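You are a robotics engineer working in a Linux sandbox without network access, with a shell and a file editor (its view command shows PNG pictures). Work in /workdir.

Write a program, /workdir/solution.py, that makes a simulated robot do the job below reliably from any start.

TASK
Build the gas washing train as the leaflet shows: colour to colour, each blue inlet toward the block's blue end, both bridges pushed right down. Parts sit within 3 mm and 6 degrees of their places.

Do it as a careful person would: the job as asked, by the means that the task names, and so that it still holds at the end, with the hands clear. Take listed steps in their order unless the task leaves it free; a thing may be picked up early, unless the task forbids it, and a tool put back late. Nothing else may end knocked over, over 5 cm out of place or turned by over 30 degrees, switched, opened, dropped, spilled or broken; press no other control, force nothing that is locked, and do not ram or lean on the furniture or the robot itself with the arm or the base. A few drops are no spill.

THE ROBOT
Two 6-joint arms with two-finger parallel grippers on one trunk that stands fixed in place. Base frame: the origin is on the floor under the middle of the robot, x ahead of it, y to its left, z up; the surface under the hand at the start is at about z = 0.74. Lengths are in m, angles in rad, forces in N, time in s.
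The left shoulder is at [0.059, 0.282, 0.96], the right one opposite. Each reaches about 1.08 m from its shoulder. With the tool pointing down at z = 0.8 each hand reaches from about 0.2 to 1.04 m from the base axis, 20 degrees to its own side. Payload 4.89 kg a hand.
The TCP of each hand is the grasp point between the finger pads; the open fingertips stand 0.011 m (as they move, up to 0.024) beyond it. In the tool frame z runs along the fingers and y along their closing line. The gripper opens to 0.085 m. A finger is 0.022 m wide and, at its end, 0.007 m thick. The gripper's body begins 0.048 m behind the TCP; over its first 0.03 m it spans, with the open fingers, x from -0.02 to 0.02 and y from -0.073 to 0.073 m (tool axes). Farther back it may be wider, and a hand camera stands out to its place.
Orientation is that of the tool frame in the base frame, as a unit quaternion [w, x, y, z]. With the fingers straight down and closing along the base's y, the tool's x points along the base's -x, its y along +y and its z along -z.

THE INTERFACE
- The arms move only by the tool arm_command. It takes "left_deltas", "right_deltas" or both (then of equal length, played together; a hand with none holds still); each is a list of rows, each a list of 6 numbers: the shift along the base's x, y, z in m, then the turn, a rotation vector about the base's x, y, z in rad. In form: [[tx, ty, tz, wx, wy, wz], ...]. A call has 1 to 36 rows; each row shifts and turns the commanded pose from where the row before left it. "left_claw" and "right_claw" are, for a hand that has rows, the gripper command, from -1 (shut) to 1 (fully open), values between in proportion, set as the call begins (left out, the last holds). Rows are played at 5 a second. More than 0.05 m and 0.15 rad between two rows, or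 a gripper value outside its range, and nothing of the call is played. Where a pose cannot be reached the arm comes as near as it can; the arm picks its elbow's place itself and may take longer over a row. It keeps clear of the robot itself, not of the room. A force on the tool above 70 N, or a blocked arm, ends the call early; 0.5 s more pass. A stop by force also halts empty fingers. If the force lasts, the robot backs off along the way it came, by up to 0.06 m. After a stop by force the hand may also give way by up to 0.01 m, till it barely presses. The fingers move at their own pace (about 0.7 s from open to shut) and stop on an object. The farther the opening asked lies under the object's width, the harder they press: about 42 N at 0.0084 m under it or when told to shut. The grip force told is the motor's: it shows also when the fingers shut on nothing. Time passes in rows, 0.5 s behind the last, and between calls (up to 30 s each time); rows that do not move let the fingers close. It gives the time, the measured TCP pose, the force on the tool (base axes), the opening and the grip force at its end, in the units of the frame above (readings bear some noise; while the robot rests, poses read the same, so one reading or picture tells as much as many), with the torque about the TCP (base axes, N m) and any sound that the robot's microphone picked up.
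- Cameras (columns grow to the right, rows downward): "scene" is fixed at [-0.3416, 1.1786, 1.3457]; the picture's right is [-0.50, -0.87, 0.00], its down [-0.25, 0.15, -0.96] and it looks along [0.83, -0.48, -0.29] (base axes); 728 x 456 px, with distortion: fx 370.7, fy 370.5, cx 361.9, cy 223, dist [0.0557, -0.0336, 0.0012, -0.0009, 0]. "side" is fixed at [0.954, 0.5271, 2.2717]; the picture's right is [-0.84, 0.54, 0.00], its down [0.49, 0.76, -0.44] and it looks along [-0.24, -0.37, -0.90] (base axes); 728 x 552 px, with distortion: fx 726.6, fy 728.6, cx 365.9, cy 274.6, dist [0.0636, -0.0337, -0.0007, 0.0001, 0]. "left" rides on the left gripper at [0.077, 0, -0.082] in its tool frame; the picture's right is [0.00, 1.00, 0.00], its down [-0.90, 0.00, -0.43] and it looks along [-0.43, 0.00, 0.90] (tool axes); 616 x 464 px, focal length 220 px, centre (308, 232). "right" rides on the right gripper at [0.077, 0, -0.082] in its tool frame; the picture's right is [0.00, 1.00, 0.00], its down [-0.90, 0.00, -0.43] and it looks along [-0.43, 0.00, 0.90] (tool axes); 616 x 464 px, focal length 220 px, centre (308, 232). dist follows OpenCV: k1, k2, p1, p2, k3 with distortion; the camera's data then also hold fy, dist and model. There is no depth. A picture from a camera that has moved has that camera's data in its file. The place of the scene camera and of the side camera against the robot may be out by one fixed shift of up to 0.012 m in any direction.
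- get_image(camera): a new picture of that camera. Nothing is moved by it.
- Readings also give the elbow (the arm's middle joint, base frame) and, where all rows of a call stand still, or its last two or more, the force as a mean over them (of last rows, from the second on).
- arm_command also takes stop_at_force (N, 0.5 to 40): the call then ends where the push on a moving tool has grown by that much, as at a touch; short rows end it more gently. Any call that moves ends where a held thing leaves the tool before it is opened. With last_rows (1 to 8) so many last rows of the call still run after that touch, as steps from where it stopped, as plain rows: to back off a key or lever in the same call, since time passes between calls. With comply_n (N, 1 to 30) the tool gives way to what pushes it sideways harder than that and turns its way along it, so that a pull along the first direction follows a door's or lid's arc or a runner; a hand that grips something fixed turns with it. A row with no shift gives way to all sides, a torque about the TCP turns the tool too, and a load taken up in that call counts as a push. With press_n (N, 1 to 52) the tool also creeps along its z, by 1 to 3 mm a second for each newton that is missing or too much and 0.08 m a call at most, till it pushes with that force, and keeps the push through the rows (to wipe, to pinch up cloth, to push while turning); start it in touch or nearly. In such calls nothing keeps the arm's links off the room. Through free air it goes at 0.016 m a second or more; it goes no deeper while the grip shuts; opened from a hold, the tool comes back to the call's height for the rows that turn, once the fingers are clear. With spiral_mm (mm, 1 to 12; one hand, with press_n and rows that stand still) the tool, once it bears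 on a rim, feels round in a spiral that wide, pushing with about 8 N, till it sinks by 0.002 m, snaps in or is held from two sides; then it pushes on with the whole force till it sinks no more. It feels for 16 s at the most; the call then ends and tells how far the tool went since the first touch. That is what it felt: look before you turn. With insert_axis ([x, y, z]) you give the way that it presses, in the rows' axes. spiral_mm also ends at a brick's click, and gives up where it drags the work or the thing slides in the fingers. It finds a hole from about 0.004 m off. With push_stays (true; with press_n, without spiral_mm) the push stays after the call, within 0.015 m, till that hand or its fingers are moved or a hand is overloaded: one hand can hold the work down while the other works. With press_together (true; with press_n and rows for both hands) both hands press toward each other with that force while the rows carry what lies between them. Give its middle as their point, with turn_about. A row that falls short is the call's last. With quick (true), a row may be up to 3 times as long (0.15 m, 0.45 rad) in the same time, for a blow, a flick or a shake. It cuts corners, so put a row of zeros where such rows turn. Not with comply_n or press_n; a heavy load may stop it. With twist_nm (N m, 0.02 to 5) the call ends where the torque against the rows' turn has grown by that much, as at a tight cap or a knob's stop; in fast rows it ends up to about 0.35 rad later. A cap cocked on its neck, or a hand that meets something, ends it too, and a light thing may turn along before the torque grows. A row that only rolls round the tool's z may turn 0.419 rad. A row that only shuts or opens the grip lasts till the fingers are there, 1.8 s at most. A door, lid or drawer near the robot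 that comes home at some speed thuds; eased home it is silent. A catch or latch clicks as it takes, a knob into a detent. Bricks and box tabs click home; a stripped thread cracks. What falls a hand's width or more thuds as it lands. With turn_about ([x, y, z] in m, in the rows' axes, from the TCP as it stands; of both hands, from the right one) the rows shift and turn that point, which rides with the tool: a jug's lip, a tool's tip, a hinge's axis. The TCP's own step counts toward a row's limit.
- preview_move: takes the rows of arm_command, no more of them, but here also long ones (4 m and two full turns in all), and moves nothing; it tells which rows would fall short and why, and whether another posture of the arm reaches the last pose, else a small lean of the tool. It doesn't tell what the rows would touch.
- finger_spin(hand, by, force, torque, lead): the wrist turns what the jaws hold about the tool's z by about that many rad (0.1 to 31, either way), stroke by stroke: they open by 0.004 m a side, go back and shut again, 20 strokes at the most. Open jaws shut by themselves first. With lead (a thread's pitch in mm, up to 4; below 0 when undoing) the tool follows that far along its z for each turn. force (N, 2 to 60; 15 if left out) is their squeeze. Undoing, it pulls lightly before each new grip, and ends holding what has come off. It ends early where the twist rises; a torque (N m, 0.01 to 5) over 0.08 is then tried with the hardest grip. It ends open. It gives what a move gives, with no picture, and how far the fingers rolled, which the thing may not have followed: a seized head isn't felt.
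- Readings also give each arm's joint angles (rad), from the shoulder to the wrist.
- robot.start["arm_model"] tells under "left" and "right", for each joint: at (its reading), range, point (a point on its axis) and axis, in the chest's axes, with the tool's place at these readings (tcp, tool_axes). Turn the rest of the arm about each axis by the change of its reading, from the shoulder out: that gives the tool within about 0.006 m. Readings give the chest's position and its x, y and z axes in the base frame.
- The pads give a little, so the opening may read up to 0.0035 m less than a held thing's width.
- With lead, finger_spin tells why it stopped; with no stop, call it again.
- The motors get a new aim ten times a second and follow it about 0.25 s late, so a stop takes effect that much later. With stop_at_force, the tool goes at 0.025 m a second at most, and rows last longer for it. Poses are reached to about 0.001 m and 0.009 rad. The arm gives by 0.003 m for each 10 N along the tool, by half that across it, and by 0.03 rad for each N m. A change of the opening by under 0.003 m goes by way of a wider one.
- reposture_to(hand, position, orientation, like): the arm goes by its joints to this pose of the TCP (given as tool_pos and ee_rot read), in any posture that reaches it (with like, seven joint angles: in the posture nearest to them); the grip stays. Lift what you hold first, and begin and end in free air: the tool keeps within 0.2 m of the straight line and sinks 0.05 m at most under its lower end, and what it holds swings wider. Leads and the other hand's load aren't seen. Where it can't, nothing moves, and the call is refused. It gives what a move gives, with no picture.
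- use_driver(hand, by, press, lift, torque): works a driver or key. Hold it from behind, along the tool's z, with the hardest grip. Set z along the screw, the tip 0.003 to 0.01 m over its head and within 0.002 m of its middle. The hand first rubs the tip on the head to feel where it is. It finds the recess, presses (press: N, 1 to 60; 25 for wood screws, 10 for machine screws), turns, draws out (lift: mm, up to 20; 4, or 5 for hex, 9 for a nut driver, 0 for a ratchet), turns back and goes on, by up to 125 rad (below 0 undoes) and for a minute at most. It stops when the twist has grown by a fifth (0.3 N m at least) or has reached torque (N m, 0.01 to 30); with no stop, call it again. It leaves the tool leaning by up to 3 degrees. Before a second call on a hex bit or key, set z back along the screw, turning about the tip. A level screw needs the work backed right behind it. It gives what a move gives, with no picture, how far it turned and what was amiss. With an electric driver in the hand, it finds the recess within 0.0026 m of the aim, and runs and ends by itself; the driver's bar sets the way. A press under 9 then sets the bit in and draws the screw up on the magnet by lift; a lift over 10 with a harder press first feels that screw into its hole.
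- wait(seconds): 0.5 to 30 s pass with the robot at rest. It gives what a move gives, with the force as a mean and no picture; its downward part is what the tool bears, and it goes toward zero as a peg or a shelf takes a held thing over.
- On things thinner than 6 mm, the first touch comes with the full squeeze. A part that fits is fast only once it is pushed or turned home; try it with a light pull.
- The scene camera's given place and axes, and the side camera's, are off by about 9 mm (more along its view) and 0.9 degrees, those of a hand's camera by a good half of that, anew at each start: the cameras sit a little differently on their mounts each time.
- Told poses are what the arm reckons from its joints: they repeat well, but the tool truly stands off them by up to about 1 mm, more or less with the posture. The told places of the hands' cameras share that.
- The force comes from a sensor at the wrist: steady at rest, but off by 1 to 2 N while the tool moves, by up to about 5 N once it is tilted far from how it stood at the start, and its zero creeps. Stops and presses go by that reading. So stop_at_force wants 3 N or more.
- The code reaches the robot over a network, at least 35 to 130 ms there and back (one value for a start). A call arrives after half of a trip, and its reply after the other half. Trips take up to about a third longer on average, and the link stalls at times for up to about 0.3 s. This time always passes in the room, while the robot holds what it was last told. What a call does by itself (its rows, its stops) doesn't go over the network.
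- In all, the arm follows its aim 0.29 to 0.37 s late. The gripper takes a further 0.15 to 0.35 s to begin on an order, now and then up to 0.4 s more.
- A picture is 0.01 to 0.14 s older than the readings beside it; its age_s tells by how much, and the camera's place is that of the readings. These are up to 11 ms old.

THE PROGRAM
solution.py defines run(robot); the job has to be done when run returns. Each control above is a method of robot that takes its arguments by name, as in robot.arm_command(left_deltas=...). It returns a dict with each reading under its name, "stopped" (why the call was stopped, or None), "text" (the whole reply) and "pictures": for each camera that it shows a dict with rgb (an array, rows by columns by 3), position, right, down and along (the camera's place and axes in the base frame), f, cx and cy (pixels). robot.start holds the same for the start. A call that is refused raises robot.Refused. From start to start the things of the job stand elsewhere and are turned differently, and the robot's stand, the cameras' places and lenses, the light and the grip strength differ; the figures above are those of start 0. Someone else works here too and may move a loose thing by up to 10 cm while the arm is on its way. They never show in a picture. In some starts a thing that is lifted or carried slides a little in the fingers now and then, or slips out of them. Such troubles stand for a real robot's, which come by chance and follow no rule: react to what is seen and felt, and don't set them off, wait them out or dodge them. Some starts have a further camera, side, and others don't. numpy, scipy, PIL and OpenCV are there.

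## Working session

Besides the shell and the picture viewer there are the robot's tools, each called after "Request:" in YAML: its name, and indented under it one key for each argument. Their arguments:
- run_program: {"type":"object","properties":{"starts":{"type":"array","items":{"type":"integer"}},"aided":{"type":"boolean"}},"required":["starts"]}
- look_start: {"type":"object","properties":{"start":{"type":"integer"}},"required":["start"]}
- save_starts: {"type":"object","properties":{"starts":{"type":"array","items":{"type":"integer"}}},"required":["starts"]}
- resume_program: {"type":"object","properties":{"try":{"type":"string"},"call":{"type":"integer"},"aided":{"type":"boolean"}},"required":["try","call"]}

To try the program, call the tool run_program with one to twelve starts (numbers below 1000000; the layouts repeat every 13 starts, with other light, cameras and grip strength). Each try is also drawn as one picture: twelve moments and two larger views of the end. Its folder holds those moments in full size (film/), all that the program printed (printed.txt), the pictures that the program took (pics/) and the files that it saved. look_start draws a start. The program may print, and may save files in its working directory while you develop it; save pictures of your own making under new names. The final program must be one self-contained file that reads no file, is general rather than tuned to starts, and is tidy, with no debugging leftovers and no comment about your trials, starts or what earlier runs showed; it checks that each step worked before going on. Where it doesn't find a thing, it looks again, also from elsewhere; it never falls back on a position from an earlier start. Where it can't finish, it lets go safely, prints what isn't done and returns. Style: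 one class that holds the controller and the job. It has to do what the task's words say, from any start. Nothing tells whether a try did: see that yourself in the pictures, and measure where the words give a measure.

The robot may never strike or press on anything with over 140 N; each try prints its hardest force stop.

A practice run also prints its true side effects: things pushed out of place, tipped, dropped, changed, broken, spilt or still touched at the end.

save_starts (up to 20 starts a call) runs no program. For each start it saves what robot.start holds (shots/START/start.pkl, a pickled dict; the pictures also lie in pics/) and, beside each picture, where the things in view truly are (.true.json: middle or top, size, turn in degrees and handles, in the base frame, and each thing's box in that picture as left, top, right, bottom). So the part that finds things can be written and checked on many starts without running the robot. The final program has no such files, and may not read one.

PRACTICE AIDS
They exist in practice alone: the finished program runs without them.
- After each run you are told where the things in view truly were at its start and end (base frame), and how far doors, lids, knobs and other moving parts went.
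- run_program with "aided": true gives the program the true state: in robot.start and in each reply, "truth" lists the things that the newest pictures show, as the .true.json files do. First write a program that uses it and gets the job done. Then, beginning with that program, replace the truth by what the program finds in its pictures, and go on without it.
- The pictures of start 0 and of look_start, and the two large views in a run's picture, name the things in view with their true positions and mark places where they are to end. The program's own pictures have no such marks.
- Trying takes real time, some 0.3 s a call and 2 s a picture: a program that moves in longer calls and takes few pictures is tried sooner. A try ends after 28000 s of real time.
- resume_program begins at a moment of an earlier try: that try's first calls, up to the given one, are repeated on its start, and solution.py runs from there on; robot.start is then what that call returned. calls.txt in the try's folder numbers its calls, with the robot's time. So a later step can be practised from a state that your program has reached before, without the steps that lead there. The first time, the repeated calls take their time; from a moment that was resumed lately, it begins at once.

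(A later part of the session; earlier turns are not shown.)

Request:
run_program:
  starts: [0,1,2,3,4,5,6,7,8,9,10,11]
  aided: true

```text
start 0: the program ran to its end; ended at 36 s after 19 calls; force stops 0; side effects: none; picture: runs/007_start0/film.png
truly, at the start (base frame, m): bottle block middle [0.598, -0.12, 0.757], turned -46.0 degrees; red banded gas bottle middle [0.841, -0.289, 0.792], turned -5.0 degrees; red bottle head middle [0.666, 0.128, 0.769], turned 60.0 degrees; yellow banded gas bottle middle [0.452, -0.092, 0.792], turned -15.0 degrees; yellow bottle head middle [0.426, -0.04, 0.753], turned 71.0 degrees; green banded gas bottle middle [0.571, -0.224, 0.792], turned -12.0 degrees; green bottle head middle [0.608, 0.206, 0.754], turned -7.0 degrees; glass bridge middle [0.604, 0.088, 0.775], turned -139.0 degrees; glass bridge middle [0.659, 0.261, 0.747], turned -34.0 degrees; head rack middle [0.597, 0.09, 0.79], turned -42.0 degrees; right hotplate plug middle [0.628, 0.529, 0.786], turned -45.0 degrees
truly, at the end (base frame, m): bottle block middle [0.598, -0.12, 0.757], turned -46.0 degrees; red banded gas bottle middle [0.841, -0.289, 0.792], turned -5.0 degrees; red bottle head middle [0.666, 0.128, 0.769], turned 60.0 degrees; yellow banded gas bottle middle [0.452, -0.092, 0.792], turned -15.0 degrees; yellow bottle head middle [0.426, -0.04, 0.753], turned 71.0 degrees; green banded gas bottle middle [0.571, -0.224, 0.792], turned -12.0 degrees; green bottle head middle [0.608, 0.206, 0.754], turned -7.0 degrees; glass bridge middle [0.604, 0.088, 0.775], turned -139.0 degrees; glass bridge middle [0.659, 0.261, 0.747], turned -34.0 degrees; head rack middle [0.597, 0.09, 0.79], turned -42.0 degrees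; right hotplate plug middle [0.628, 0.529, 0.786], turned -45.0 degrees
[0 p1 t0] guess <block [ 599.9 -117.6  732.3] yaw -46.0 tilt 0.7 sup 0.99/276>
[0 p1 t0] guess <block [ 595.9 -117.7  737.9] yaw 133.9 tilt 1.0 sup 0.67/276>
[0 p1 t0] guess <block [546.8 -63.5 734.2] yaw -46.1 tilt 0.2 sup 0.58/276>
[0 p1 t0] guess <block [618.7 219.6 703.1] yaw 47.5 tilt 1.2 sup 0.46/276>
[11 p6 t21] calibrated <block [ 600.4 -120.6  740.6] yaw -45.8 tilt 0.0 sup 1.00/1380> [-0.0007  0.0022 -0.0079 -0.0072 -0.0043 -0.0056] 5
[11 p6 t21] guess <rack [598.7  90.6 740.1] yaw -42.4 tilt 0.0 sup 0.96/1004>
[11 p6 t21] guess <rack [547.8 137.  740.3] yaw 137.6 tilt 0.0 sup 0.76/903>
[11 p6 t21] guess <rack [636.4 131.9 740. ] yaw -42.4 tilt 0.0 sup 0.56/909>
[11 p6 t21] guess <rack [560.7  49.1 740.1] yaw -42.5 tilt 0.0 sup 0.61/975>
[19 p10 t36] guess <leaflet [922.6 -12.4 740.1] yaw -78.4 tilt 0.0 sup 0.82/455>
[19 p10 t36] guess <leaflet [771.4 -42.8 740. ] yaw 104.8 tilt 0.0 sup 0.15/71>
[19 p10 t36] guess <leaflet [852.1 -28.3 740. ] yaw 101.6 tilt 0.0 sup 0.52/25>
[19 p10 t36] guess <leaflet [890.   -2.6 740. ] yaw 64.0 tilt 0.0 sup 0.00/0>
[19 p10 t36] <block [ 600.4 -120.6  740.6] yaw -45.8 tilt 0.0 sup 0.00/0> <rack [598.7  90.6 740.6] yaw -42.4 tilt 0.0 sup 0.00/0> <leaflet [922.6 -12.4 740.6] yaw -78.4 tilt 0.0 sup 0.00/0>
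real time 50 s, cpu 6 s

start 1: the program ran to its end; ended at 38 s after 19 calls; force stops 0; side effects: none; picture: runs/007_start1/film.png
truly, at the start (base frame, m): bottle block middle [0.565, -0.203, 0.757], turned -37.0 degrees; red banded gas bottle middle [0.838, -0.357, 0.792], turned -111.0 degrees; red bottle head middle [0.65, -0.021, 0.757], turned -24.0 degrees; yellow banded gas bottle middle [0.468, -0.01, 0.792], turned 98.0 degrees; yellow bottle head middle [0.563, 0.056, 0.823], turned -45.0 degrees; green banded gas bottle middle [0.543, -0.033, 0.792], turned 136.0 degrees; green bottle head middle [0.707, 0.121, 0.763], turned 151.0 degrees; glass bridge middle [0.63, 0.012, 0.781], turned 45.0 degrees; glass bridge middle [0.686, 0.069, 0.781], turned 45.0 degrees; head rack middle [0.627, 0.071, 0.79], turned -45.0 degrees; right hotplate plug middle [0.663, 0.494, 0.786], turned -45.0 degrees; gas train leaflet middle [0.979, -0.043, 0.873], turned -89.0 degrees
truly, at the end (base frame, m): bottle block middle [0.565, -0.203, 0.757], turned -37.0 degrees; red banded gas bottle middle [0.838, -0.357, 0.792], turned -111.0 degrees; red bottle head middle [0.65, -0.021, 0.757], turned -24.0 degrees; yellow banded gas bottle middle [0.468, -0.01, 0.792], turned 98.0 degrees; yellow bottle head middle [0.563, 0.056, 0.823], turned -45.0 degrees; green banded gas bottle middle [0.543, -0.033, 0.792], turned 136.0 degrees; green bottle head middle [0.707, 0.121, 0.763], turned 151.0 degrees; glass bridge middle [0.63, 0.012, 0.781], turned 45.0 degrees; glass bridge middle [0.686, 0.069, 0.781], turned 45.0 degrees; head rack middle [0.627, 0.071, 0.79], turned -45.0 degrees; right hotplate plug middle [0.663, 0.494,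 0.786], turned -45.0 degrees
[0 p1 t0] guess <block [ 573.8 -203.7  741.8] yaw -37.1 tilt 0.5 sup 1.00/276>
[0 p1 t0] guess <block [ 572.3 -203.3  745.1] yaw 143.1 tilt 1.0 sup 0.67/276>
[0 p1 t0] guess <block [ 513.1 -157.9  741.3] yaw -37.0 tilt 0.1 sup 0.63/216>
[0 p1 t0] guess <block [ 634.4 -249.4  742.5] yaw 143.0 tilt 0.0 sup 0.49/276>
[11 p6 t22] calibrated <block [ 567.5 -204.4  740.9] yaw -36.9 tilt 0.0 sup 0.98/1380> [-0.002  -0.002   0.0002  0.0107  0.0047 -0.0009] 5
[11 p6 t22] guess <rack [628.2  71.6 740.2] yaw -44.6 tilt 0.0 sup 0.88/825>
[11 p6 t22] guess <rack [579.1 120.  740.2] yaw 135.3 tilt 0.0 sup 0.70/755>
[11 p6 t22] guess <rack [667.8 111.7 740.1] yaw -44.6 tilt 0.0 sup 0.58/781>
[11 p6 t22] guess <rack [589.1  31.9 740.1] yaw -44.6 tilt 0.0 sup 0.53/901>
[19 p10 t38] guess <leaflet [791.8 -58.2 740. ] yaw 91.4 tilt 0.0 sup 0.36/86>
[19 p10 t38] guess <leaflet [981.5 -43.9 740.1] yaw -88.7 tilt 0.0 sup 0.80/402>
[19 p10 t38] guess <leaflet [792.2 -72.1 740. ] yaw 91.4 tilt 0.0 sup 0.35/82>
[19 p10 t38] guess <leaflet [890.  -33.7 740. ] yaw 76.0 tilt 0.0 sup 0.00/0>
[19 p10 t38] <block [ 567.5 -204.4  740.9] yaw -36.9 tilt 0.0 sup 0.00/0> <rack [628.2  71.6 740.9] yaw -44.6 tilt 0.0 sup 0.00/0> <leaflet [981.5 -43.9 740.9] yaw -88.7 tilt 0.0 sup 0.00/0>
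real time 61 s, cpu 6 s

start 2: the program ran to its end; ended at 37 s after 19 calls; force stops 0; side effects: none; picture: runs/007_start2/film.png
truly, at the start (base frame, m): bottle block middle [0.651, -0.186, 0.757], turned -39.0 degrees; red banded gas bottle middle [0.627, -0.306, 0.792], turned 87.0 degrees; red bottle head middle [0.782, 0.149, 0.757], turned -131.0 degrees; yellow banded gas bottle middle [0.492, -0.027, 0.792], turned 62.0 degrees; yellow bottle head middle [0.557, 0.059, 0.823], turned -49.0 degrees; green banded gas bottle middle [0.462, -0.151, 0.792], turned -165.0 degrees; green bottle head middle [0.475, -0.103, 0.754], turned 96.0 degrees; glass bridge middle [0.621, 0.011, 0.781], turned 41.0 degrees; glass bridge middle [0.685, 0.09, 0.775], turned -154.0 degrees; head rack middle [0.622, 0.07, 0.79], turned -49.0 degrees; right hotplate plug middle [0.663, 0.494, 0.786], turned -45.0 degrees
truly, at the end (base frame, m): bottle block middle [0.651, -0.186, 0.757], turned -39.0 degrees; red banded gas bottle middle [0.627, -0.306, 0.792], turned 87.0 degrees; red bottle head middle [0.782, 0.149, 0.757], turned -131.0 degrees; yellow banded gas bottle middle [0.492, -0.027, 0.792], turned 62.0 degrees; yellow bottle head middle [0.557, 0.059, 0.823], turned -49.0 degrees; green banded gas bottle middle [0.462, -0.151, 0.792], turned -165.0 degrees; green bottle head middle [0.475, -0.103, 0.754], turned 96.0 degrees; glass bridge middle [0.621, 0.011, 0.781], turned 41.0 degrees; glass bridge middle [0.685, 0.09, 0.775], turned -154.0 degrees; head rack middle [0.622, 0.07, 0.79], turned -49.0 degrees; right hotplate plug middle [0.663, 0.494, 0.786], turned -45.0 degrees
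[0 p1 t0] guess <block [ 648.7 -185.6  747.3] yaw -38.5 tilt 0.2 sup 0.99/276>
[0 p1 t0] guess <block [ 648.6 -185.4  747.3] yaw 141.5 tilt 0.4 sup 0.67/276>
[0 p1 t0] guess <block [ 708.6 -232.6  746.4] yaw -38.5 tilt 0.3 sup 0.48/276>
[0 p1 t0] guess <block [ 708.5 -232.6  746.5] yaw 141.5 tilt 0.3 sup 0.51/276>
[11 p6 t22] calibrated <block [ 651.6 -186.8  741.1] yaw -38.7 tilt 0.0 sup 0.98/1380> [ 0.0008  0.0003  0.0063  0.0019 -0.0042  0.001 ] 5
[11 p6 t22] guess <rack [620.3  70.5 740.3] yaw -48.6 tilt 0.0 sup 0.91/977>
[11 p6 t22] guess <rack [574.8 122.2 740.3] yaw 131.5 tilt 0.0 sup 0.78/818>
[11 p6 t22] guess <rack [662.4 107.8 740.3] yaw -48.5 tilt 0.0 sup 0.60/828>
[11 p6 t22] guess <rack [578.4  33.5 740.2] yaw -48.5 tilt 0.0 sup 0.49/1053>
[19 p10 t37] guess <leaflet [900.4 -67.3 740. ] yaw 116.5 tilt 0.0 sup 0.12/17>
[19 p10 t37] guess <leaflet [927.3 -62.3 740.2] yaw -82.2 tilt 0.0 sup 0.92/443>
[19 p10 t37] guess <leaflet [817.3 -82.5 740. ] yaw 105.5 tilt 0.0 sup 0.10/62>
[19 p10 t37] guess <leaflet [ 863.7 -115.6  740. ] yaw 97.8 tilt 0.0 sup 0.62/21>
[19 p10 t37] <block [ 651.6 -186.8  741.1] yaw -38.7 tilt 0.0 sup 0.00/0> <rack [620.3  70.5 741.1] yaw -48.6 tilt 0.0 sup 0.00/0> <leaflet [927.3 -62.3 741.1] yaw -82.2 tilt 0.0 sup 0.00/0>
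real time 50 s, cpu 6 s

start 3: the program ran to its end; ended at 39 s after 19 calls; force stops 0; side effects: none; picture: runs/007_start3/film.png
truly, at the start (base frame, m): bottle block middle [0.582, -0.17, 0.757], turned 155.0 degrees; red banded gas bottle middle [0.796, -0.284, 0.792], turned -167.0 degrees; red bottle head middle [0.653, 0.126, 0.843], turned -45.0 degrees; yellow banded gas bottle middle [0.668, 0.218, 0.792], turned 31.0 degrees; yellow bottle head middle [0.466, 0.019, 0.755], turned -105.0 degrees; green banded gas bottle middle [0.441, -0.033, 0.792], turned -75.0 degrees; green bottle head middle [0.707, 0.205, 0.754], turned 3.0 degrees; glass bridge middle [0.629, 0.01, 0.775], turned 46.0 degrees; glass bridge middle [0.697, 0.059, 0.781], turned 45.0 degrees; right hotplate plug middle [0.663, 0.494, 0.786], turned -45.0 degrees; head rack middle [0.638, 0.062, 0.79], turned -45.0 degrees; red wash bottle cap middle [0.765, 0.737, 1.046], turned -87.0 degrees; ethanol wash bottle middle [0.762, 0.705, 0.99], turned -87.0 degrees; coil spring middle [0.702, 0.731, 0.915], turned -133.0 degrees
truly, at the end (base frame, m): bottle block middle [0.582, -0.17, 0.757], turned 155.0 degrees; red banded gas bottle middle [0.796, -0.284, 0.792], turned -167.0 degrees; red bottle head middle [0.653, 0.126, 0.843], turned -45.0 degrees; yellow banded gas bottle middle [0.668, 0.218, 0.792], turned 31.0 degrees; yellow bottle head middle [0.466, 0.019, 0.755], turned -105.0 degrees; green banded gas bottle middle [0.441, -0.033, 0.792], turned -75.0 degrees; green bottle head middle [0.707, 0.205, 0.754], turned 3.0 degrees; glass bridge middle [0.629, 0.01, 0.775], turned 46.0 degrees; glass bridge middle [0.697, 0.059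, 0.781], turned 45.0 degrees; head rack middle [0.638, 0.062, 0.79], turned -45.0 degrees; right hotplate plug middle [0.663, 0.494, 0.786], turned -45.0 degrees; gas train leaflet middle [0.938, -0.054, 0.873], turned -83.0 degrees
[0 p1 t0] guess <block [ 580.7 -170.8  746.1] yaw 154.3 tilt 0.2 sup 0.99/276>
[0 p1 t0] guess <block [ 580.3 -170.6  746.4] yaw -25.7 tilt 0.2 sup 0.67/276>
[0 p1 t0] guess <block [675.  174.7 706.1] yaw -135.3 tilt 0.8 sup 0.44/276>
[0 p1 t0] guess <block [ 648.5 -203.5  746.5] yaw 154.3 tilt 0.1 sup 0.48/276>
[11 p6 t23] calibrated <block [ 581.3 -169.9  740. ] yaw 154.4 tilt 0.0 sup 0.99/1380> [-0.0013 -0.0013  0.0053  0.0008  0.0061  0.0009] 5
[11 p6 t23] guess <rack [640.2  60.7 740. ] yaw -45.1 tilt 0.0 sup 0.87/936>
[11 p6 t23] guess <rack [591.7 109.3 740.1] yaw 135.0 tilt 0.0 sup 0.66/795>
[11 p6 t23] guess <rack [600.7  21.2 740. ] yaw -45.1 tilt 0.0 sup 0.56/1002>
[11 p6 t23] guess <rack [679.9 100.6 740. ] yaw -44.8 tilt 0.0 sup 0.53/899>
[19 p10 t39] guess <leaflet [938.6 -56.7 740.1] yaw -83.2 tilt 0.0 sup 0.82/425>
[19 p10 t39] guess <leaflet [837.7 -76.1 740. ] yaw 96.6 tilt 0.0 sup 0.69/16>
[19 p10 t39] guess <leaflet [815.3 -75.3 740. ] yaw 82.4 tilt 0.0 sup 0.27/11>
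[19 p10 t39] guess <leaflet [774.3 -86.  740. ] yaw 97.5 tilt 0.0 sup 0.07/44>
[19 p10 t39] <block [ 581.3 -169.9  740. ] yaw 154.4 tilt 0.0 sup 0.00/0> <rack [640.2  60.7 740. ] yaw -45.1 tilt 0.0 sup 0.00/0> <leaflet [938.6 -56.7 740. ] yaw -83.2 tilt 0.0 sup 0.00/0>
real time 48 s, cpu 6 s

start 4: the program ran to its end; ended at 37 s after 19 calls; force stops 0; side effects: none; picture: runs/007_start4/film.png
truly, at the start (base frame, m): bottle block middle [0.641, -0.14, 0.757], turned -46.0 degrees; red banded gas bottle middle [0.622, -0.315, 0.792], turned -5.0 degrees; red bottle head middle [0.672, 0.216, 0.756], turned 18.0 degrees; yellow banded gas bottle middle [0.471, -0.129, 0.792], turned -36.0 degrees; yellow bottle head middle [0.574, 0.047, 0.823], turned -45.0 degrees; green banded gas bottle middle [0.483, 0.039, 0.792], turned -43.0 degrees; green bottle head middle [0.613, 0.087, 0.823], turned -45.0 degrees; glass bridge middle [0.641, 0.003, 0.781], turned 45.0 degrees; glass bridge middle [0.66, 0.177, 0.763], turned -45.0 degrees; right hotplate plug middle [0.663, 0.494, 0.786], turned -45.0 degrees; head rack middle [0.638, 0.062, 0.79], turned -45.0 degrees
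truly, at the end (base frame, m): bottle block middle [0.641, -0.14, 0.757], turned -46.0 degrees; red banded gas bottle middle [0.622, -0.315, 0.792], turned -5.0 degrees; red bottle head middle [0.672, 0.216, 0.756], turned 18.0 degrees; yellow banded gas bottle middle [0.471, -0.129, 0.792], turned -36.0 degrees; yellow bottle head middle [0.574, 0.047, 0.823], turned -45.0 degrees; green banded gas bottle middle [0.483, 0.039, 0.792], turned -43.0 degrees; green bottle head middle [0.613, 0.087, 0.823], turned -45.0 degrees; glass bridge middle [0.641, 0.003, 0.781], turned 45.0 degrees; glass bridge middle [0.66, 0.177, 0.763], turned -45.0 degrees; head rack middle [0.638, 0.062, 0.79], turned -45.0 degrees; right hotplate plug middle [0.663, 0.494, 0.786], turned -45.0 degrees
[0 p1 t0] guess <block [ 637.1 -140.4  741.1] yaw -46.0 tilt 0.2 sup 0.99/276>
[0 p1 t0] guess <block [ 633.7 -141.7  746.1] yaw 134.2 tilt 1.3 sup 0.65/276>
[0 p1 t0] guess <block [584.5 -85.8 741.1] yaw -46.0 tilt 0.1 sup 0.55/276>
[0 p1 t0] guess <block [ 690.6 -194.7  739.9] yaw 133.9 tilt 0.2 sup 0.52/276>
[11 p6 t22] calibrated <block [ 642.5 -142.3  740.5] yaw -46.3 tilt 0.0 sup 0.99/1380> [-0.0004  0.0024  0.0032 -0.0057 -0.0044  0.0049] 5
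[11 p6 t22] guess <rack [639.   61.2 739.9] yaw -45.3 tilt 0.0 sup 0.85/1018>
[11 p6 t22] guess <rack [590.5 110.2 740. ] yaw 134.7 tilt 0.0 sup 0.67/919>
[11 p6 t22] guess <rack [676.9  98.7 739.9] yaw -45.3 tilt 0.0 sup 0.60/917>
[11 p6 t22] guess <rack [630.2 149.4 740. ] yaw 134.7 tilt 0.0 sup 0.57/817>
[19 p10 t37] guess <leaflet [814.8 -97.2 740. ] yaw 95.2 tilt 0.0 sup 0.06/63>
[19 p10 t37] guess <leaflet [958.  -77.9 740.1] yaw -82.4 tilt 0.0 sup 0.86/438>
[19 p10 t37] guess <leaflet [890.  -85.4 740. ] yaw 92.0 tilt 0.0 sup 0.00/0>
[19 p10 t37] guess <leaflet [ 819.1 -164.8  740. ] yaw 100.1 tilt 0.0 sup 0.16/56>
[19 p10 t37] <block [ 642.5 -142.3  740.5] yaw -46.3 tilt 0.0 sup 0.00/0> <rack [639.   61.2 740.5] yaw -45.3 tilt 0.0 sup 0.00/0> <leaflet [958.  -77.9 740.5] yaw -82.4 tilt 0.0 sup 0.00/0>
real time 51 s, cpu 6 s

start 5: the program ran to its end; ended at 40 s after 19 calls; force stops 0; side effects: none; picture: runs/007_start5/film.png
truly, at the start (base frame, m): bottle block middle [0.338, -0.527, 0.757], turned 93.0 degrees; red banded gas bottle middle [0.27, -0.727, 0.792], turned 178.0 degrees; red bottle head middle [0.518, -0.596, 0.756], turned -120.0 degrees; yellow banded gas bottle middle [0.415, -0.316, 0.792], turned 170.0 degrees; yellow bottle head middle [0.72, -0.35, 0.754], turned -55.0 degrees; green banded gas bottle middle [0.31, -0.36, 0.792], turned -90.0 degrees; green bottle head middle [0.468, -0.329, 0.754], turned 128.0 degrees; glass bridge middle [0.505, -0.451, 0.781], turned 0.0 degrees; glass bridge middle [0.592, -0.424, 0.775], turned 14.0 degrees; gas train leaflet middle [0.675, -0.702, 0.873], turned -128.0 degrees; right hotplate plug middle [0.868, -0.12, 0.786], turned -90.0 degrees; head rack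 middle [0.545, -0.407, 0.79], turned -90.0 degrees
truly, at the end (base frame, m): bottle block middle [0.338, -0.527, 0.757], turned 93.0 degrees; red banded gas bottle middle [0.27, -0.727, 0.792], turned 178.0 degrees; red bottle head middle [0.518, -0.596, 0.756], turned -120.0 degrees; yellow banded gas bottle middle [0.415, -0.316, 0.792], turned 170.0 degrees; yellow bottle head middle [0.72, -0.35, 0.754], turned -55.0 degrees; green banded gas bottle middle [0.31, -0.36, 0.792], turned -90.0 degrees; green bottle head middle [0.468, -0.329, 0.754], turned 128.0 degrees; glass bridge middle [0.505, -0.451, 0.781], turned 0.0 degrees; glass bridge middle [0.592, -0.424, 0.775], turned 14.0 degrees; head rack middle [0.545, -0.407, 0.79], turned -90.0 degrees; gas train leaflet middle [0.675, -0.702, 0.873], turned -128.0 degrees
[0 p1 t0] guess <block [ 335.  -527.5  738.3] yaw 93.3 tilt 0.3 sup 0.99/276>
[0 p1 t0] guess <block [ 334.9 -527.5  737.9] yaw -86.7 tilt 0.2 sup 0.68/276>
[0 p1 t0] guess <block [ 330.7 -451.8  738.5] yaw -86.7 tilt 0.2 sup 0.51/276>
[0 p1 t0] guess <block [ 339.3 -603.6  738. ] yaw 93.3 tilt 0.0 sup 0.50/276>
[11 p6 t24] calibrated <block [ 338.7 -525.2  739. ] yaw 93.1 tilt 0.0 sup 1.00/1380> [ 0.0027  0.003  -0.0003 -0.0029 -0.0031 -0.0014] 5
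[11 p6 t24] guess <rack [ 544.5 -406.8  739.6] yaw -89.7 tilt 0.0 sup 0.92/947>
[11 p6 t24] guess <rack [ 544.2 -338.   739.7] yaw 90.1 tilt 0.0 sup 0.74/813>
[11 p6 t24] guess <rack [ 600.5 -406.5  739.8] yaw -89.6 tilt 0.0 sup 0.55/906>
[11 p6 t24] guess <rack [ 488.4 -407.2  739.7] yaw -89.6 tilt 0.0 sup 0.59/1016>
[19 p10 t40] guess <leaflet [ 676. -700.  740.] yaw -127.8 tilt 0.0 sup 0.93/425>
[19 p10 t40] guess <leaflet [ 557.8 -613.1  740. ] yaw 55.8 tilt 0.0 sup 0.15/82>
[19 p10 t40] guess <leaflet [ 530.7 -608.6  740. ] yaw 55.3 tilt 0.0 sup 0.13/92>
[19 p10 t40] guess <leaflet [ 610.6 -628.8  740. ] yaw 32.1 tilt 0.0 sup 0.06/32>
[19 p10 t40] <block [ 338.7 -525.2  739. ] yaw 93.1 tilt 0.0 sup 0.00/0> <rack [ 544.5 -406.8  739. ] yaw -89.7 tilt 0.0 sup 0.00/0> <leaflet [ 676. -700.  739.] yaw -127.8 tilt 0.0 sup 0.00/0>
real time 49 s, cpu 5 s

start 6: the program ran to its end; ended at 41 s after 19 calls; force stops 0; side effects: none; picture: runs/007_start6/film.png
truly, at the start (base frame, m): bottle block middle [0.39, -0.567, 0.757], turned -93.0 degrees; red banded gas bottle middle [0.358, -0.783, 0.792], turned -103.0 degrees; red bottle head middle [0.782, -0.428, 0.756], turned -102.0 degrees; yellow banded gas bottle middle [0.302, -0.584, 0.792], turned 160.0 degrees; yellow bottle head middle [0.332, -0.458, 0.754], turned 177.0 degrees; green banded gas bottle middle [0.337, -0.33, 0.792], turned -158.0 degrees; green bottle head middle [0.67, -0.312, 0.754], turned -80.0 degrees; glass bridge middle [0.505, -0.451, 0.781], turned 0.0 degrees; glass bridge middle [0.543, -0.42, 0.775], turned -175.0 degrees; head rack middle [0.545, -0.408, 0.79], turned -90.0 degrees; right hotplate plug middle [0.868, -0.12, 0.786], turned -90.0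 degrees
truly, at the end (base frame, m): bottle block middle [0.39, -0.567, 0.757], turned -93.0 degrees; red banded gas bottle middle [0.358, -0.783, 0.792], turned -103.0 degrees; red bottle head middle [0.782, -0.428, 0.756], turned -102.0 degrees; yellow banded gas bottle middle [0.302, -0.584, 0.792], turned 160.0 degrees; yellow bottle head middle [0.332, -0.458, 0.754], turned 177.0 degrees; green banded gas bottle middle [0.337, -0.33, 0.792], turned -158.0 degrees; green bottle head middle [0.67, -0.312, 0.754], turned -80.0 degrees; glass bridge middle [0.505, -0.451, 0.781], turned 0.0 degrees; glass bridge middle [0.543, -0.42, 0.775], turned -175.0 degrees; head rack middle [0.545, -0.408, 0.79], turned -90.0 degrees; gas train leaflet middle [0.717, -0.723, 0.873], turned -128.0 degrees
[0 p1 t0] guess <block [ 391.8 -572.   734.1] yaw -93.0 tilt 0.5 sup 0.87/276>
[0 p1 t0] guess <block [ 390.4 -570.   738.6] yaw 86.9 tilt 0.4 sup 0.64/276>
[0 p1 t0] guess <block [ 394.7 -497.   737.5] yaw -93.1 tilt 0.1 sup 0.46/276>
[0 p1 t0] guess <block [ 394.8 -496.8  737.3] yaw 86.9 tilt 0.1 sup 0.44/276>
[11 p6 t25] calibrated <block [ 389.7 -568.1  741.2] yaw -92.8 tilt 0.0 sup 0.95/1380> [ 0.0029  0.0017 -0.007   0.0006  0.0045 -0.0039] 5
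[11 p6 t25] guess <rack [ 544.1 -406.6  740.2] yaw -89.8 tilt 0.0 sup 0.95/1029>
[11 p6 t25] guess <rack [ 543.7 -337.8  740.3] yaw 90.2 tilt 0.0 sup 0.75/940>
[11 p6 t25] guess <rack [ 599.8 -406.4  740.2] yaw -89.7 tilt 0.0 sup 0.58/866>
[11 p6 t25] guess <rack [ 487.8 -406.8  740.2] yaw -89.9 tilt 0.0 sup 0.58/1010>
[19 p10 t41] guess <leaflet [ 716.7 -721.5  740.2] yaw -127.7 tilt 0.0 sup 0.92/439>
[19 p10 t41] guess <leaflet [ 579.2 -632.4  740. ] yaw 59.6 tilt 0.0 sup 0.10/73>
[19 p10 t41] guess <leaflet [ 660. -662.  740.] yaw 36.0 tilt 0.0 sup 0.00/0>
[19 p10 t41] guess <leaflet [ 599.1 -597.2  740. ] yaw 56.5 tilt 0.0 sup 0.11/93>
[19 p10 t41] <block [ 389.7 -568.1  741.2] yaw -92.8 tilt 0.0 sup 0.00/0> <rack [ 544.1 -406.6  741.2] yaw -89.8 tilt 0.0 sup 0.00/0> <leaflet [ 716.7 -721.5  741.2] yaw -127.7 tilt 0.0 sup 0.00/0>
real time 53 s, cpu 5 s

start 7: the program ran to its end; ended at 40 s after 19 calls; force stops 0; side effects: none; picture: runs/007_start7/film.png
truly, at the start (base frame, m): bottle block middle [0.419, -0.572, 0.757], turned 85.0 degrees; red banded gas bottle middle [0.475, -0.766, 0.792], turned 55.0 degrees; red bottle head middle [0.651, -0.422, 0.843], turned -90.0 degrees; yellow banded gas bottle middle [0.418, -0.395, 0.792], turned 84.0 degrees; yellow bottle head middle [0.758, -0.503, 0.755], turned -167.0 degrees; green banded gas bottle middle [0.328, -0.39, 0.792], turned 101.0 degrees; green bottle head middle [0.595, -0.422, 0.823], turned -90.0 degrees; glass bridge middle [0.523, -0.481, 0.775], turned -29.0 degrees; glass bridge middle [0.66, -0.494, 0.775], turned 26.0 degrees; head rack middle [0.595, -0.457, 0.79], turned -90.0 degrees
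truly, at the end (base frame, m): bottle block middle [0.419, -0.572, 0.757], turned 85.0 degrees; red banded gas bottle middle [0.475, -0.766, 0.792], turned 55.0 degrees; red bottle head middle [0.651, -0.422, 0.843], turned -90.0 degrees; yellow banded gas bottle middle [0.418, -0.395, 0.792], turned 84.0 degrees; yellow bottle head middle [0.758, -0.503, 0.755], turned -167.0 degrees; green banded gas bottle middle [0.328, -0.39, 0.792], turned 101.0 degrees; green bottle head middle [0.595, -0.422, 0.823], turned -90.0 degrees; glass bridge middle [0.523, -0.481, 0.775], turned -29.0 degrees; glass bridge middle [0.66, -0.494, 0.775], turned 26.0 degrees; head rack middle [0.595, -0.457, 0.79], turned -90.0 degrees; gas train leaflet middle [0.758, -0.762, 0.873], turned -125.0 degrees
[0 p1 t0] guess <block [ 415.8 -567.1  737.5] yaw 85.0 tilt 0.2 sup 0.96/276>
[0 p1 t0] guess <block [ 415.7 -567.1  737.4] yaw -95.1 tilt 0.0 sup 0.64/276>
[0 p1 t0] guess <block [ 409.2 -642.8  736.8] yaw 85.0 tilt 0.0 sup 0.49/276>
[0 p1 t0] guess <block [ 422.8 -491.6  737.2] yaw 84.7 tilt 0.1 sup 0.55/276>
[11 p6 t24] calibrated <block [ 419.5 -569.9  740.1] yaw 84.7 tilt 0.0 sup 0.97/1380> [-0.0006  0.0042  0.0006 -0.0017 -0.0064  0.0025] 5
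[11 p6 t24] guess <rack [ 595.2 -457.6  739.8] yaw -89.9 tilt 0.0 sup 0.82/984>
[11 p6 t24] guess <rack [ 595.1 -388.8  739.9] yaw 90.0 tilt 0.0 sup 0.60/863>
[11 p6 t24] guess <rack [ 539.  -457.7  739.9] yaw -89.9 tilt 0.0 sup 0.54/969>
[11 p6 t24] guess <rack [ 647.5 -457.5  739.9] yaw -89.9 tilt 0.0 sup 0.49/942>
[19 p10 t40] guess <leaflet [ 614.  -661.4  740. ] yaw 51.9 tilt 0.0 sup 0.08/37>
[19 p10 t40] guess <leaflet [ 660.  -692.1  740. ] yaw 52.0 tilt 0.0 sup 0.00/0>
[19 p10 t40] guess <leaflet [ 758.5 -762.7  740.1] yaw -125.0 tilt 0.0 sup 0.91/397>
[19 p10 t40] guess <leaflet [ 659.8 -507.4  740. ] yaw 92.2 tilt 0.0 sup 0.06/144>
[19 p10 t40] <block [ 419.5 -569.9  740.1] yaw 84.7 tilt 0.0 sup 0.00/0> <rack [ 595.2 -457.6  740.1] yaw -89.9 tilt 0.0 sup 0.00/0> <leaflet [ 758.5 -762.7  740.1] yaw -125.0 tilt 0.0 sup 0.00/0>
real time 50 s, cpu 6 s

start 8: the program ran to its end; ended at 38 s after 19 calls; force stops 0; side effects: none; picture: runs/007_start8/film.png
truly, at the start (base frame, m): bottle block middle [0.665, -0.213, 0.757], turned -54.0 degrees; red banded gas bottle middle [0.879, -0.356, 0.792], turned 30.0 degrees; red bottle head middle [0.49, -0.148, 0.756], turned 49.0 degrees; yellow banded gas bottle middle [0.563, -0.247, 0.792], turned 142.0 degrees; yellow bottle head middle [0.524, -0.053, 0.754], turned -44.0 degrees; green banded gas bottle middle [0.495, -0.211, 0.792], turned -5.0 degrees; green bottle head middle [0.838, 0.115, 0.754], turned 129.0 degrees; glass bridge middle [0.695, -0.065, 0.781], turned 40.0 degrees; glass bridge middle [0.732, 0.004, 0.775], turned 74.0 degrees; head rack middle [0.698, -0.006, 0.79], turned -50.0 degrees; right hotplate plug middle [0.734, 0.423, 0.786], turned -45.0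 degrees; gas train leaflet middle [1.03, -0.148, 0.873], turned -86.0 degrees
truly, at the end (base frame, m): bottle block middle [0.665, -0.213, 0.757], turned -54.0 degrees; red banded gas bottle middle [0.879, -0.356, 0.792], turned 30.0 degrees; red bottle head middle [0.49, -0.148, 0.756], turned 49.0 degrees; yellow banded gas bottle middle [0.563, -0.247, 0.792], turned 142.0 degrees; yellow bottle head middle [0.524, -0.053, 0.754], turned -44.0 degrees; green banded gas bottle middle [0.495, -0.211, 0.792], turned -5.0 degrees; green bottle head middle [0.838, 0.115, 0.754], turned 129.0 degrees; glass bridge middle [0.695, -0.065, 0.781], turned 40.0 degrees; glass bridge middle [0.732, 0.004, 0.775], turned 74.0 degrees; head rack middle [0.698, -0.006, 0.79], turned -50.0 degrees; right hotplate plug middle [0.734, 0.423, 0.786], turned -45.0 degrees
[0 p1 t0] guess <block [ 660.6 -216.8  741.6] yaw -53.9 tilt 0.4 sup 0.97/276>
[0 p1 t0] guess <block [ 658.4 -216.4  745.7] yaw 126.2 tilt 1.2 sup 0.63/276>
[0 p1 t0] guess <block [ 616.1 -155.8  742. ] yaw -53.9 tilt 0.1 sup 0.52/276>
[0 p1 t0] guess <block [695.6 118.8 715. ] yaw -140.6 tilt 1.7 sup 0.50/276>
[11 p6 t23] calibrated <block [ 665.1 -215.3  740.1] yaw -53.9 tilt 0.0 sup 0.99/1380> [ 0.0032  0.0012  0.0013 -0.0068 -0.0036 -0.0004] 5
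[11 p6 t23] guess <rack [697.2  -7.  739.9] yaw -50.3 tilt 0.0 sup 0.97/973>
[11 p6 t23] guess <rack [653.1  46.  740. ] yaw 129.8 tilt 0.0 sup 0.77/877>
[11 p6 t23] guess <rack [740.2  28.9 739.9] yaw -50.1 tilt 0.0 sup 0.59/888>
[11 p6 t23] guess <rack [654.2 -42.9 740. ] yaw -50.1 tilt 0.0 sup 0.65/978>
[19 p10 t38] guess <leaflet [ 841.5 -161.3  740. ] yaw 94.5 tilt 0.0 sup 0.37/70>
[19 p10 t38] guess <leaflet [1029.4 -148.5  739.9] yaw -85.6 tilt 0.0 sup 0.97/393>
[19 p10 t38] guess <leaflet [ 837.9 -116.3  740. ] yaw 94.4 tilt 0.0 sup 0.35/77>
[19 p10 t38] guess <leaflet [ 935.  -157.1  740. ] yaw 94.4 tilt 0.0 sup 0.62/16>
[19 p10 t38] <block [ 665.1 -215.3  740.1] yaw -53.9 tilt 0.0 sup 0.00/0> <rack [697.2  -7.  740.1] yaw -50.3 tilt 0.0 sup 0.00/0> <leaflet [1029.4 -148.5  740.1] yaw -85.6 tilt 0.0 sup 0.00/0>
real time 51 s, cpu 6 s

start 9: the program ran to its end; ended at 39 s after 19 calls; force stops 0; side effects: none; picture: runs/007_start9/film.png
truly, at the start (base frame, m): bottle block middle [0.646, -0.121, 0.757], turned -90.0 degrees; red banded gas bottle middle [0.669, -0.422, 0.792], turned 145.0 degrees; red bottle head middle [0.87, 0.089, 0.757], turned 90.0 degrees; yellow banded gas bottle middle [0.555, 0.016, 0.792], turned -138.0 degrees; yellow bottle head middle [0.736, 0.04, 0.823], turned -88.0 degrees; green banded gas bottle middle [0.533, -0.22, 0.792], turned -177.0 degrees; green bottle head middle [0.792, 0.042, 0.823], turned -88.0 degrees; glass bridge middle [0.756, -0.038, 0.781], turned 2.0 degrees; glass bridge middle [0.889, -0.015, 0.77], turned -132.0 degrees; head rack middle [0.794, 0.007, 0.79], turned -88.0 degrees
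truly, at the end (base frame, m): bottle block middle [0.646, -0.121, 0.757], turned -90.0 degrees; red banded gas bottle middle [0.669, -0.422, 0.792], turned 145.0 degrees; red bottle head middle [0.87, 0.089, 0.757], turned 90.0 degrees; yellow banded gas bottle middle [0.555, 0.016, 0.792], turned -138.0 degrees; yellow bottle head middle [0.736, 0.04, 0.823], turned -88.0 degrees; green banded gas bottle middle [0.533, -0.22, 0.792], turned -177.0 degrees; green bottle head middle [0.792, 0.042, 0.823], turned -88.0 degrees; glass bridge middle [0.756, -0.038, 0.781], turned 2.0 degrees; glass bridge middle [0.889, -0.015, 0.77], turned -132.0 degrees; head rack middle [0.794, 0.007, 0.79], turned -88.0 degrees; gas train leaflet middle [0.951, -0.315, 0.873], turned -121.0 degrees
[0 p1 t0] guess <block [ 642.  -125.6  744.6] yaw -90.7 tilt 0.3 sup 0.94/276>
[0 p1 t0] guess <block [ 641.6 -125.6  745.4] yaw 89.3 tilt 0.2 sup 0.63/276>
[0 p1 t0] guess <block [643.  -49.8 744.3] yaw -90.6 tilt 0.3 sup 0.49/276>
[0 p1 t0] guess <block [638.7 -46.8 754.3] yaw 89.5 tilt 1.2 sup 0.45/276>
[11 p6 t22] calibrated <block [ 646.8 -123.2  739.6] yaw -90.3 tilt 0.0 sup 0.98/1380> [ 0.002   0.0024  0.0066 -0.0004  0.0016 -0.0017] 5
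[11 p6 t22] guess <rack [794.1   7.6 739.7] yaw -87.6 tilt 0.0 sup 0.83/1069>
[11 p6 t22] guess <rack [791.1  76.3 739.8] yaw 92.4 tilt 0.0 sup 0.62/981>
[11 p6 t22] guess <rack [849.8   9.8 739.9] yaw -87.8 tilt 0.0 sup 0.50/1010>
[11 p6 t22] guess <rack [847.2  78.6 739.9] yaw 92.3 tilt 0.0 sup 0.43/966>
[19 p10 t38] guess <leaflet [ 951.5 -315.3  740.1] yaw -120.8 tilt 0.0 sup 0.89/451>
[19 p10 t38] guess <leaflet [765.  124.5 740. ] yaw -175.7 tilt 0.0 sup 0.16/38>
[19 p10 t38] guess <leaflet [805.1 127.9 740. ] yaw -175.3 tilt 0.0 sup 0.17/41>
[19 p10 t38] guess <leaflet [710.  119.2 740. ] yaw -175.5 tilt 0.0 sup 0.17/40>
[19 p10 t38] <block [ 646.8 -123.2  739.6] yaw -90.3 tilt 0.0 sup 0.00/0> <rack [794.1   7.6 739.6] yaw -87.6 tilt 0.0 sup 0.00/0> <leaflet [ 951.5 -315.3  739.6] yaw -120.8 tilt 0.0 sup 0.00/0>
real time 62 s, cpu 6 s

start 10: the program ran to its end; ended at 41 s after 19 calls; force stops 0; side effects: none; picture: runs/007_start10/film.png
truly, at the start (base frame, m): bottle block middle [0.406, -0.533, 0.757], turned -89.0 degrees; red banded gas bottle middle [0.319, -0.374, 0.792], turned 69.0 degrees; red bottle head middle [0.761, -0.281, 0.756], turned -86.0 degrees; yellow banded gas bottle middle [0.406, -0.287, 0.792], turned 148.0 degrees; yellow bottle head middle [0.339, -0.28, 0.756], turned -134.0 degrees; green banded gas bottle middle [0.317, -0.603, 0.792], turned 123.0 degrees; green bottle head middle [0.545, -0.323, 0.823], turned -90.0 degrees; glass bridge middle [0.505, -0.401, 0.781], turned 0.0 degrees; glass bridge middle [0.585, -0.401, 0.781], turned 0.0 degrees; head rack middle [0.545, -0.358, 0.79], turned -90.0 degrees; gas train leaflet middle [0.699, -0.667, 0.873], turned -130.0 degrees; right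 hotplate plug middle [0.868, -0.07, 0.786], turned -90.0 degrees
truly, at the end (base frame, m): bottle block middle [0.406, -0.533, 0.757], turned -89.0 degrees; red banded gas bottle middle [0.319, -0.374, 0.792], turned 69.0 degrees; red bottle head middle [0.761, -0.281, 0.756], turned -86.0 degrees; yellow banded gas bottle middle [0.406, -0.287, 0.792], turned 148.0 degrees; yellow bottle head middle [0.339, -0.28, 0.756], turned -134.0 degrees; green banded gas bottle middle [0.317, -0.603, 0.792], turned 123.0 degrees; green bottle head middle [0.545, -0.323, 0.823], turned -90.0 degrees; glass bridge middle [0.505, -0.401, 0.781], turned 0.0 degrees; glass bridge middle [0.585, -0.401, 0.781], turned 0.0 degrees; head rack middle [0.545, -0.358, 0.79], turned -90.0 degrees; gas train leaflet middle [0.699, -0.667, 0.873], turned -130.0 degrees
[0 p1 t0] guess <block [ 406.8 -527.   742.9] yaw -89.5 tilt 0.1 sup 1.00/276>
[0 p1 t0] guess <block [ 407.  -526.9  742. ] yaw 90.4 tilt 0.0 sup 0.72/276>
[0 p1 t0] guess <block [ 406.5 -450.9  742.1] yaw -89.6 tilt 0.1 sup 0.56/276>
[0 p1 t0] guess <block [ 406.4 -450.8  742.2] yaw 90.5 tilt 0.1 sup 0.55/276>
[11 p6 t24] calibrated <block [ 404.2 -533.8  741.3] yaw -89.4 tilt 0.0 sup 0.99/1376> [-0.0077 -0.0017  0.0005  0.0048  0.0021 -0.0011] 5
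[11 p6 t24] guess <rack [ 543.9 -356.2  740.2] yaw -90.1 tilt 0.0 sup 0.89/994>
[11 p6 t24] guess <rack [ 544.  -287.3  740.3] yaw 89.9 tilt 0.0 sup 0.70/906>
[11 p6 t24] guess <rack [ 600.  -356.3  740.1] yaw -90.2 tilt 0.0 sup 0.57/851>
[11 p6 t24] guess <rack [ 487.7 -356.   740.1] yaw -90.1 tilt 0.0 sup 0.62/1005>
[19 p10 t40] guess <leaflet [ 698.3 -666.7  740.1] yaw -129.7 tilt 0.0 sup 0.94/477>
[19 p10 t40] guess <leaflet [ 655. -627.  740.] yaw 44.0 tilt 0.0 sup 0.00/0>
[19 p10 t40] guess <leaflet [ 561.7 -545.5  740. ] yaw 47.6 tilt 0.0 sup 0.17/139>
[19 p10 t40] guess <leaflet [ 586.  -594.3  740. ] yaw 64.8 tilt 0.0 sup 0.11/70>
[19 p10 t40] <block [ 404.2 -533.8  741.3] yaw -89.4 tilt 0.0 sup 0.00/0> <rack [ 543.9 -356.2  741.3] yaw -90.1 tilt 0.0 sup 0.00/0> <leaflet [ 698.3 -666.7  741.3] yaw -129.7 tilt 0.0 sup 0.00/0>
real time 65 s, cpu 5 s

start 11: the program ran to its end; ended at 41 s after 19 calls; force stops 0; side effects: none; picture: runs/007_start11/film.png
truly, at the start (base frame, m): bottle block middle [0.377, -0.555, 0.757], turned -86.0 degrees; red banded gas bottle middle [0.296, -0.841, 0.792], turned -147.0 degrees; red bottle head middle [0.751, -0.327, 0.756], turned -71.0 degrees; yellow banded gas bottle middle [0.331, -0.358, 0.792], turned 153.0 degrees; yellow bottle head middle [0.291, -0.494, 0.753], turned 118.0 degrees; green banded gas bottle middle [0.28, -0.431, 0.792], turned -56.0 degrees; green bottle head middle [0.426, -0.44, 0.754], turned -142.0 degrees; glass bridge middle [0.509, -0.418, 0.775], turned -145.0 degrees; glass bridge middle [0.593, -0.441, 0.781], turned 4.0 degrees; head rack middle [0.55, -0.4, 0.79], turned -86.0 degrees
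truly, at the end (base frame, m): bottle block middle [0.377, -0.555, 0.757], turned -86.0 degrees; red banded gas bottle middle [0.296, -0.841, 0.792], turned -147.0 degrees; red bottle head middle [0.751, -0.327, 0.756], turned -71.0 degrees; yellow banded gas bottle middle [0.331, -0.358, 0.792], turned 153.0 degrees; yellow bottle head middle [0.291, -0.494, 0.753], turned 118.0 degrees; green banded gas bottle middle [0.28, -0.431, 0.792], turned -56.0 degrees; green bottle head middle [0.426, -0.44, 0.754], turned -142.0 degrees; glass bridge middle [0.509, -0.418, 0.775], turned -145.0 degrees; glass bridge middle [0.593, -0.441, 0.781], turned 4.0 degrees; head rack middle [0.55, -0.4, 0.79], turned -86.0 degrees; gas train leaflet middle [0.669, -0.732, 0.873], turned -131.0 degrees
[0 p1 t0] guess <block [ 375.9 -554.7  747.8] yaw -85.4 tilt 0.3 sup 0.98/262>
[0 p1 t0] guess <block [ 375.6 -554.1  748.2] yaw 95.1 tilt 1.2 sup 0.72/272>
[0 p1 t0] guess <block [ 370.7 -478.   747.2] yaw -85.5 tilt 0.3 sup 0.52/276>
[0 p1 t0] guess <block [ 370.9 -477.8  747.1] yaw 94.4 tilt 0.4 sup 0.54/261>
[11 p6 t24] calibrated <block [ 377.3 -557.2  740.1] yaw -85.6 tilt 0.0 sup 0.99/1380> [ 0.0008  0.0005  0.0028  0.007  -0.0089  0.0002] 5
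[11 p6 t24] guess <rack [ 550.4 -400.3  739.8] yaw -85.9 tilt 0.0 sup 0.98/924>
[11 p6 t24] guess <rack [ 545.5 -331.5  739.9] yaw 94.1 tilt 0.0 sup 0.78/867>
[11 p6 t24] guess <rack [ 494.5 -404.3  739.9] yaw -85.9 tilt 0.0 sup 0.64/1042>
[11 p6 t24] guess <rack [ 606.6 -396.3  739.9] yaw -85.9 tilt 0.0 sup 0.62/815>
[19 p10 t40] guess <leaflet [ 670.  -732.7  740.1] yaw -131.4 tilt 0.0 sup 0.95/449>
[19 p10 t40] guess <leaflet [ 559.6 -654.7  740. ] yaw 64.3 tilt 0.0 sup 0.07/67>
[19 p10 t40] guess <leaflet [ 606.9 -686.9  740. ] yaw 46.0 tilt 0.0 sup 0.21/19>
[19 p10 t40] guess <leaflet [ 620.  -659.7  740. ] yaw 28.0 tilt 0.0 sup 0.00/0>
[19 p10 t40] <block [ 377.3 -557.2  740.1] yaw -85.6 tilt 0.0 sup 0.00/0> <rack [ 550.4 -400.3  740.1] yaw -85.9 tilt 0.0 sup 0.00/0> <leaflet [ 670.  -732.7  740.1] yaw -131.4 tilt 0.0 sup 0.00/0>
real time 63 s, cpu 5 s
```

```bash
cd /workdir
python3 - <<'EOF'
import pickle,cv2,numpy as np
L=pickle.load(open('runs/006_start4/log.pkl','rb'))
ims=[]
for i in (6,8,10,14,21,22):
    h,st,r=L[i]; im=r['pictures'][h]['rgb'][...,::-1][130:400,173:443]
    im=cv2.resize(im,None,fx=2,fy=2,interpolation=cv2.INTER_CUBIC); cv2.putText(im,str(i),(5,20),0,.7,(0,255,255),2); ims.append(im)
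cv2.imwrite('v/a.png',np.vstack([np.hstack(ims[:3]),np.hstack(ims[3:])]))
EOF
```

```text
(no output)
```

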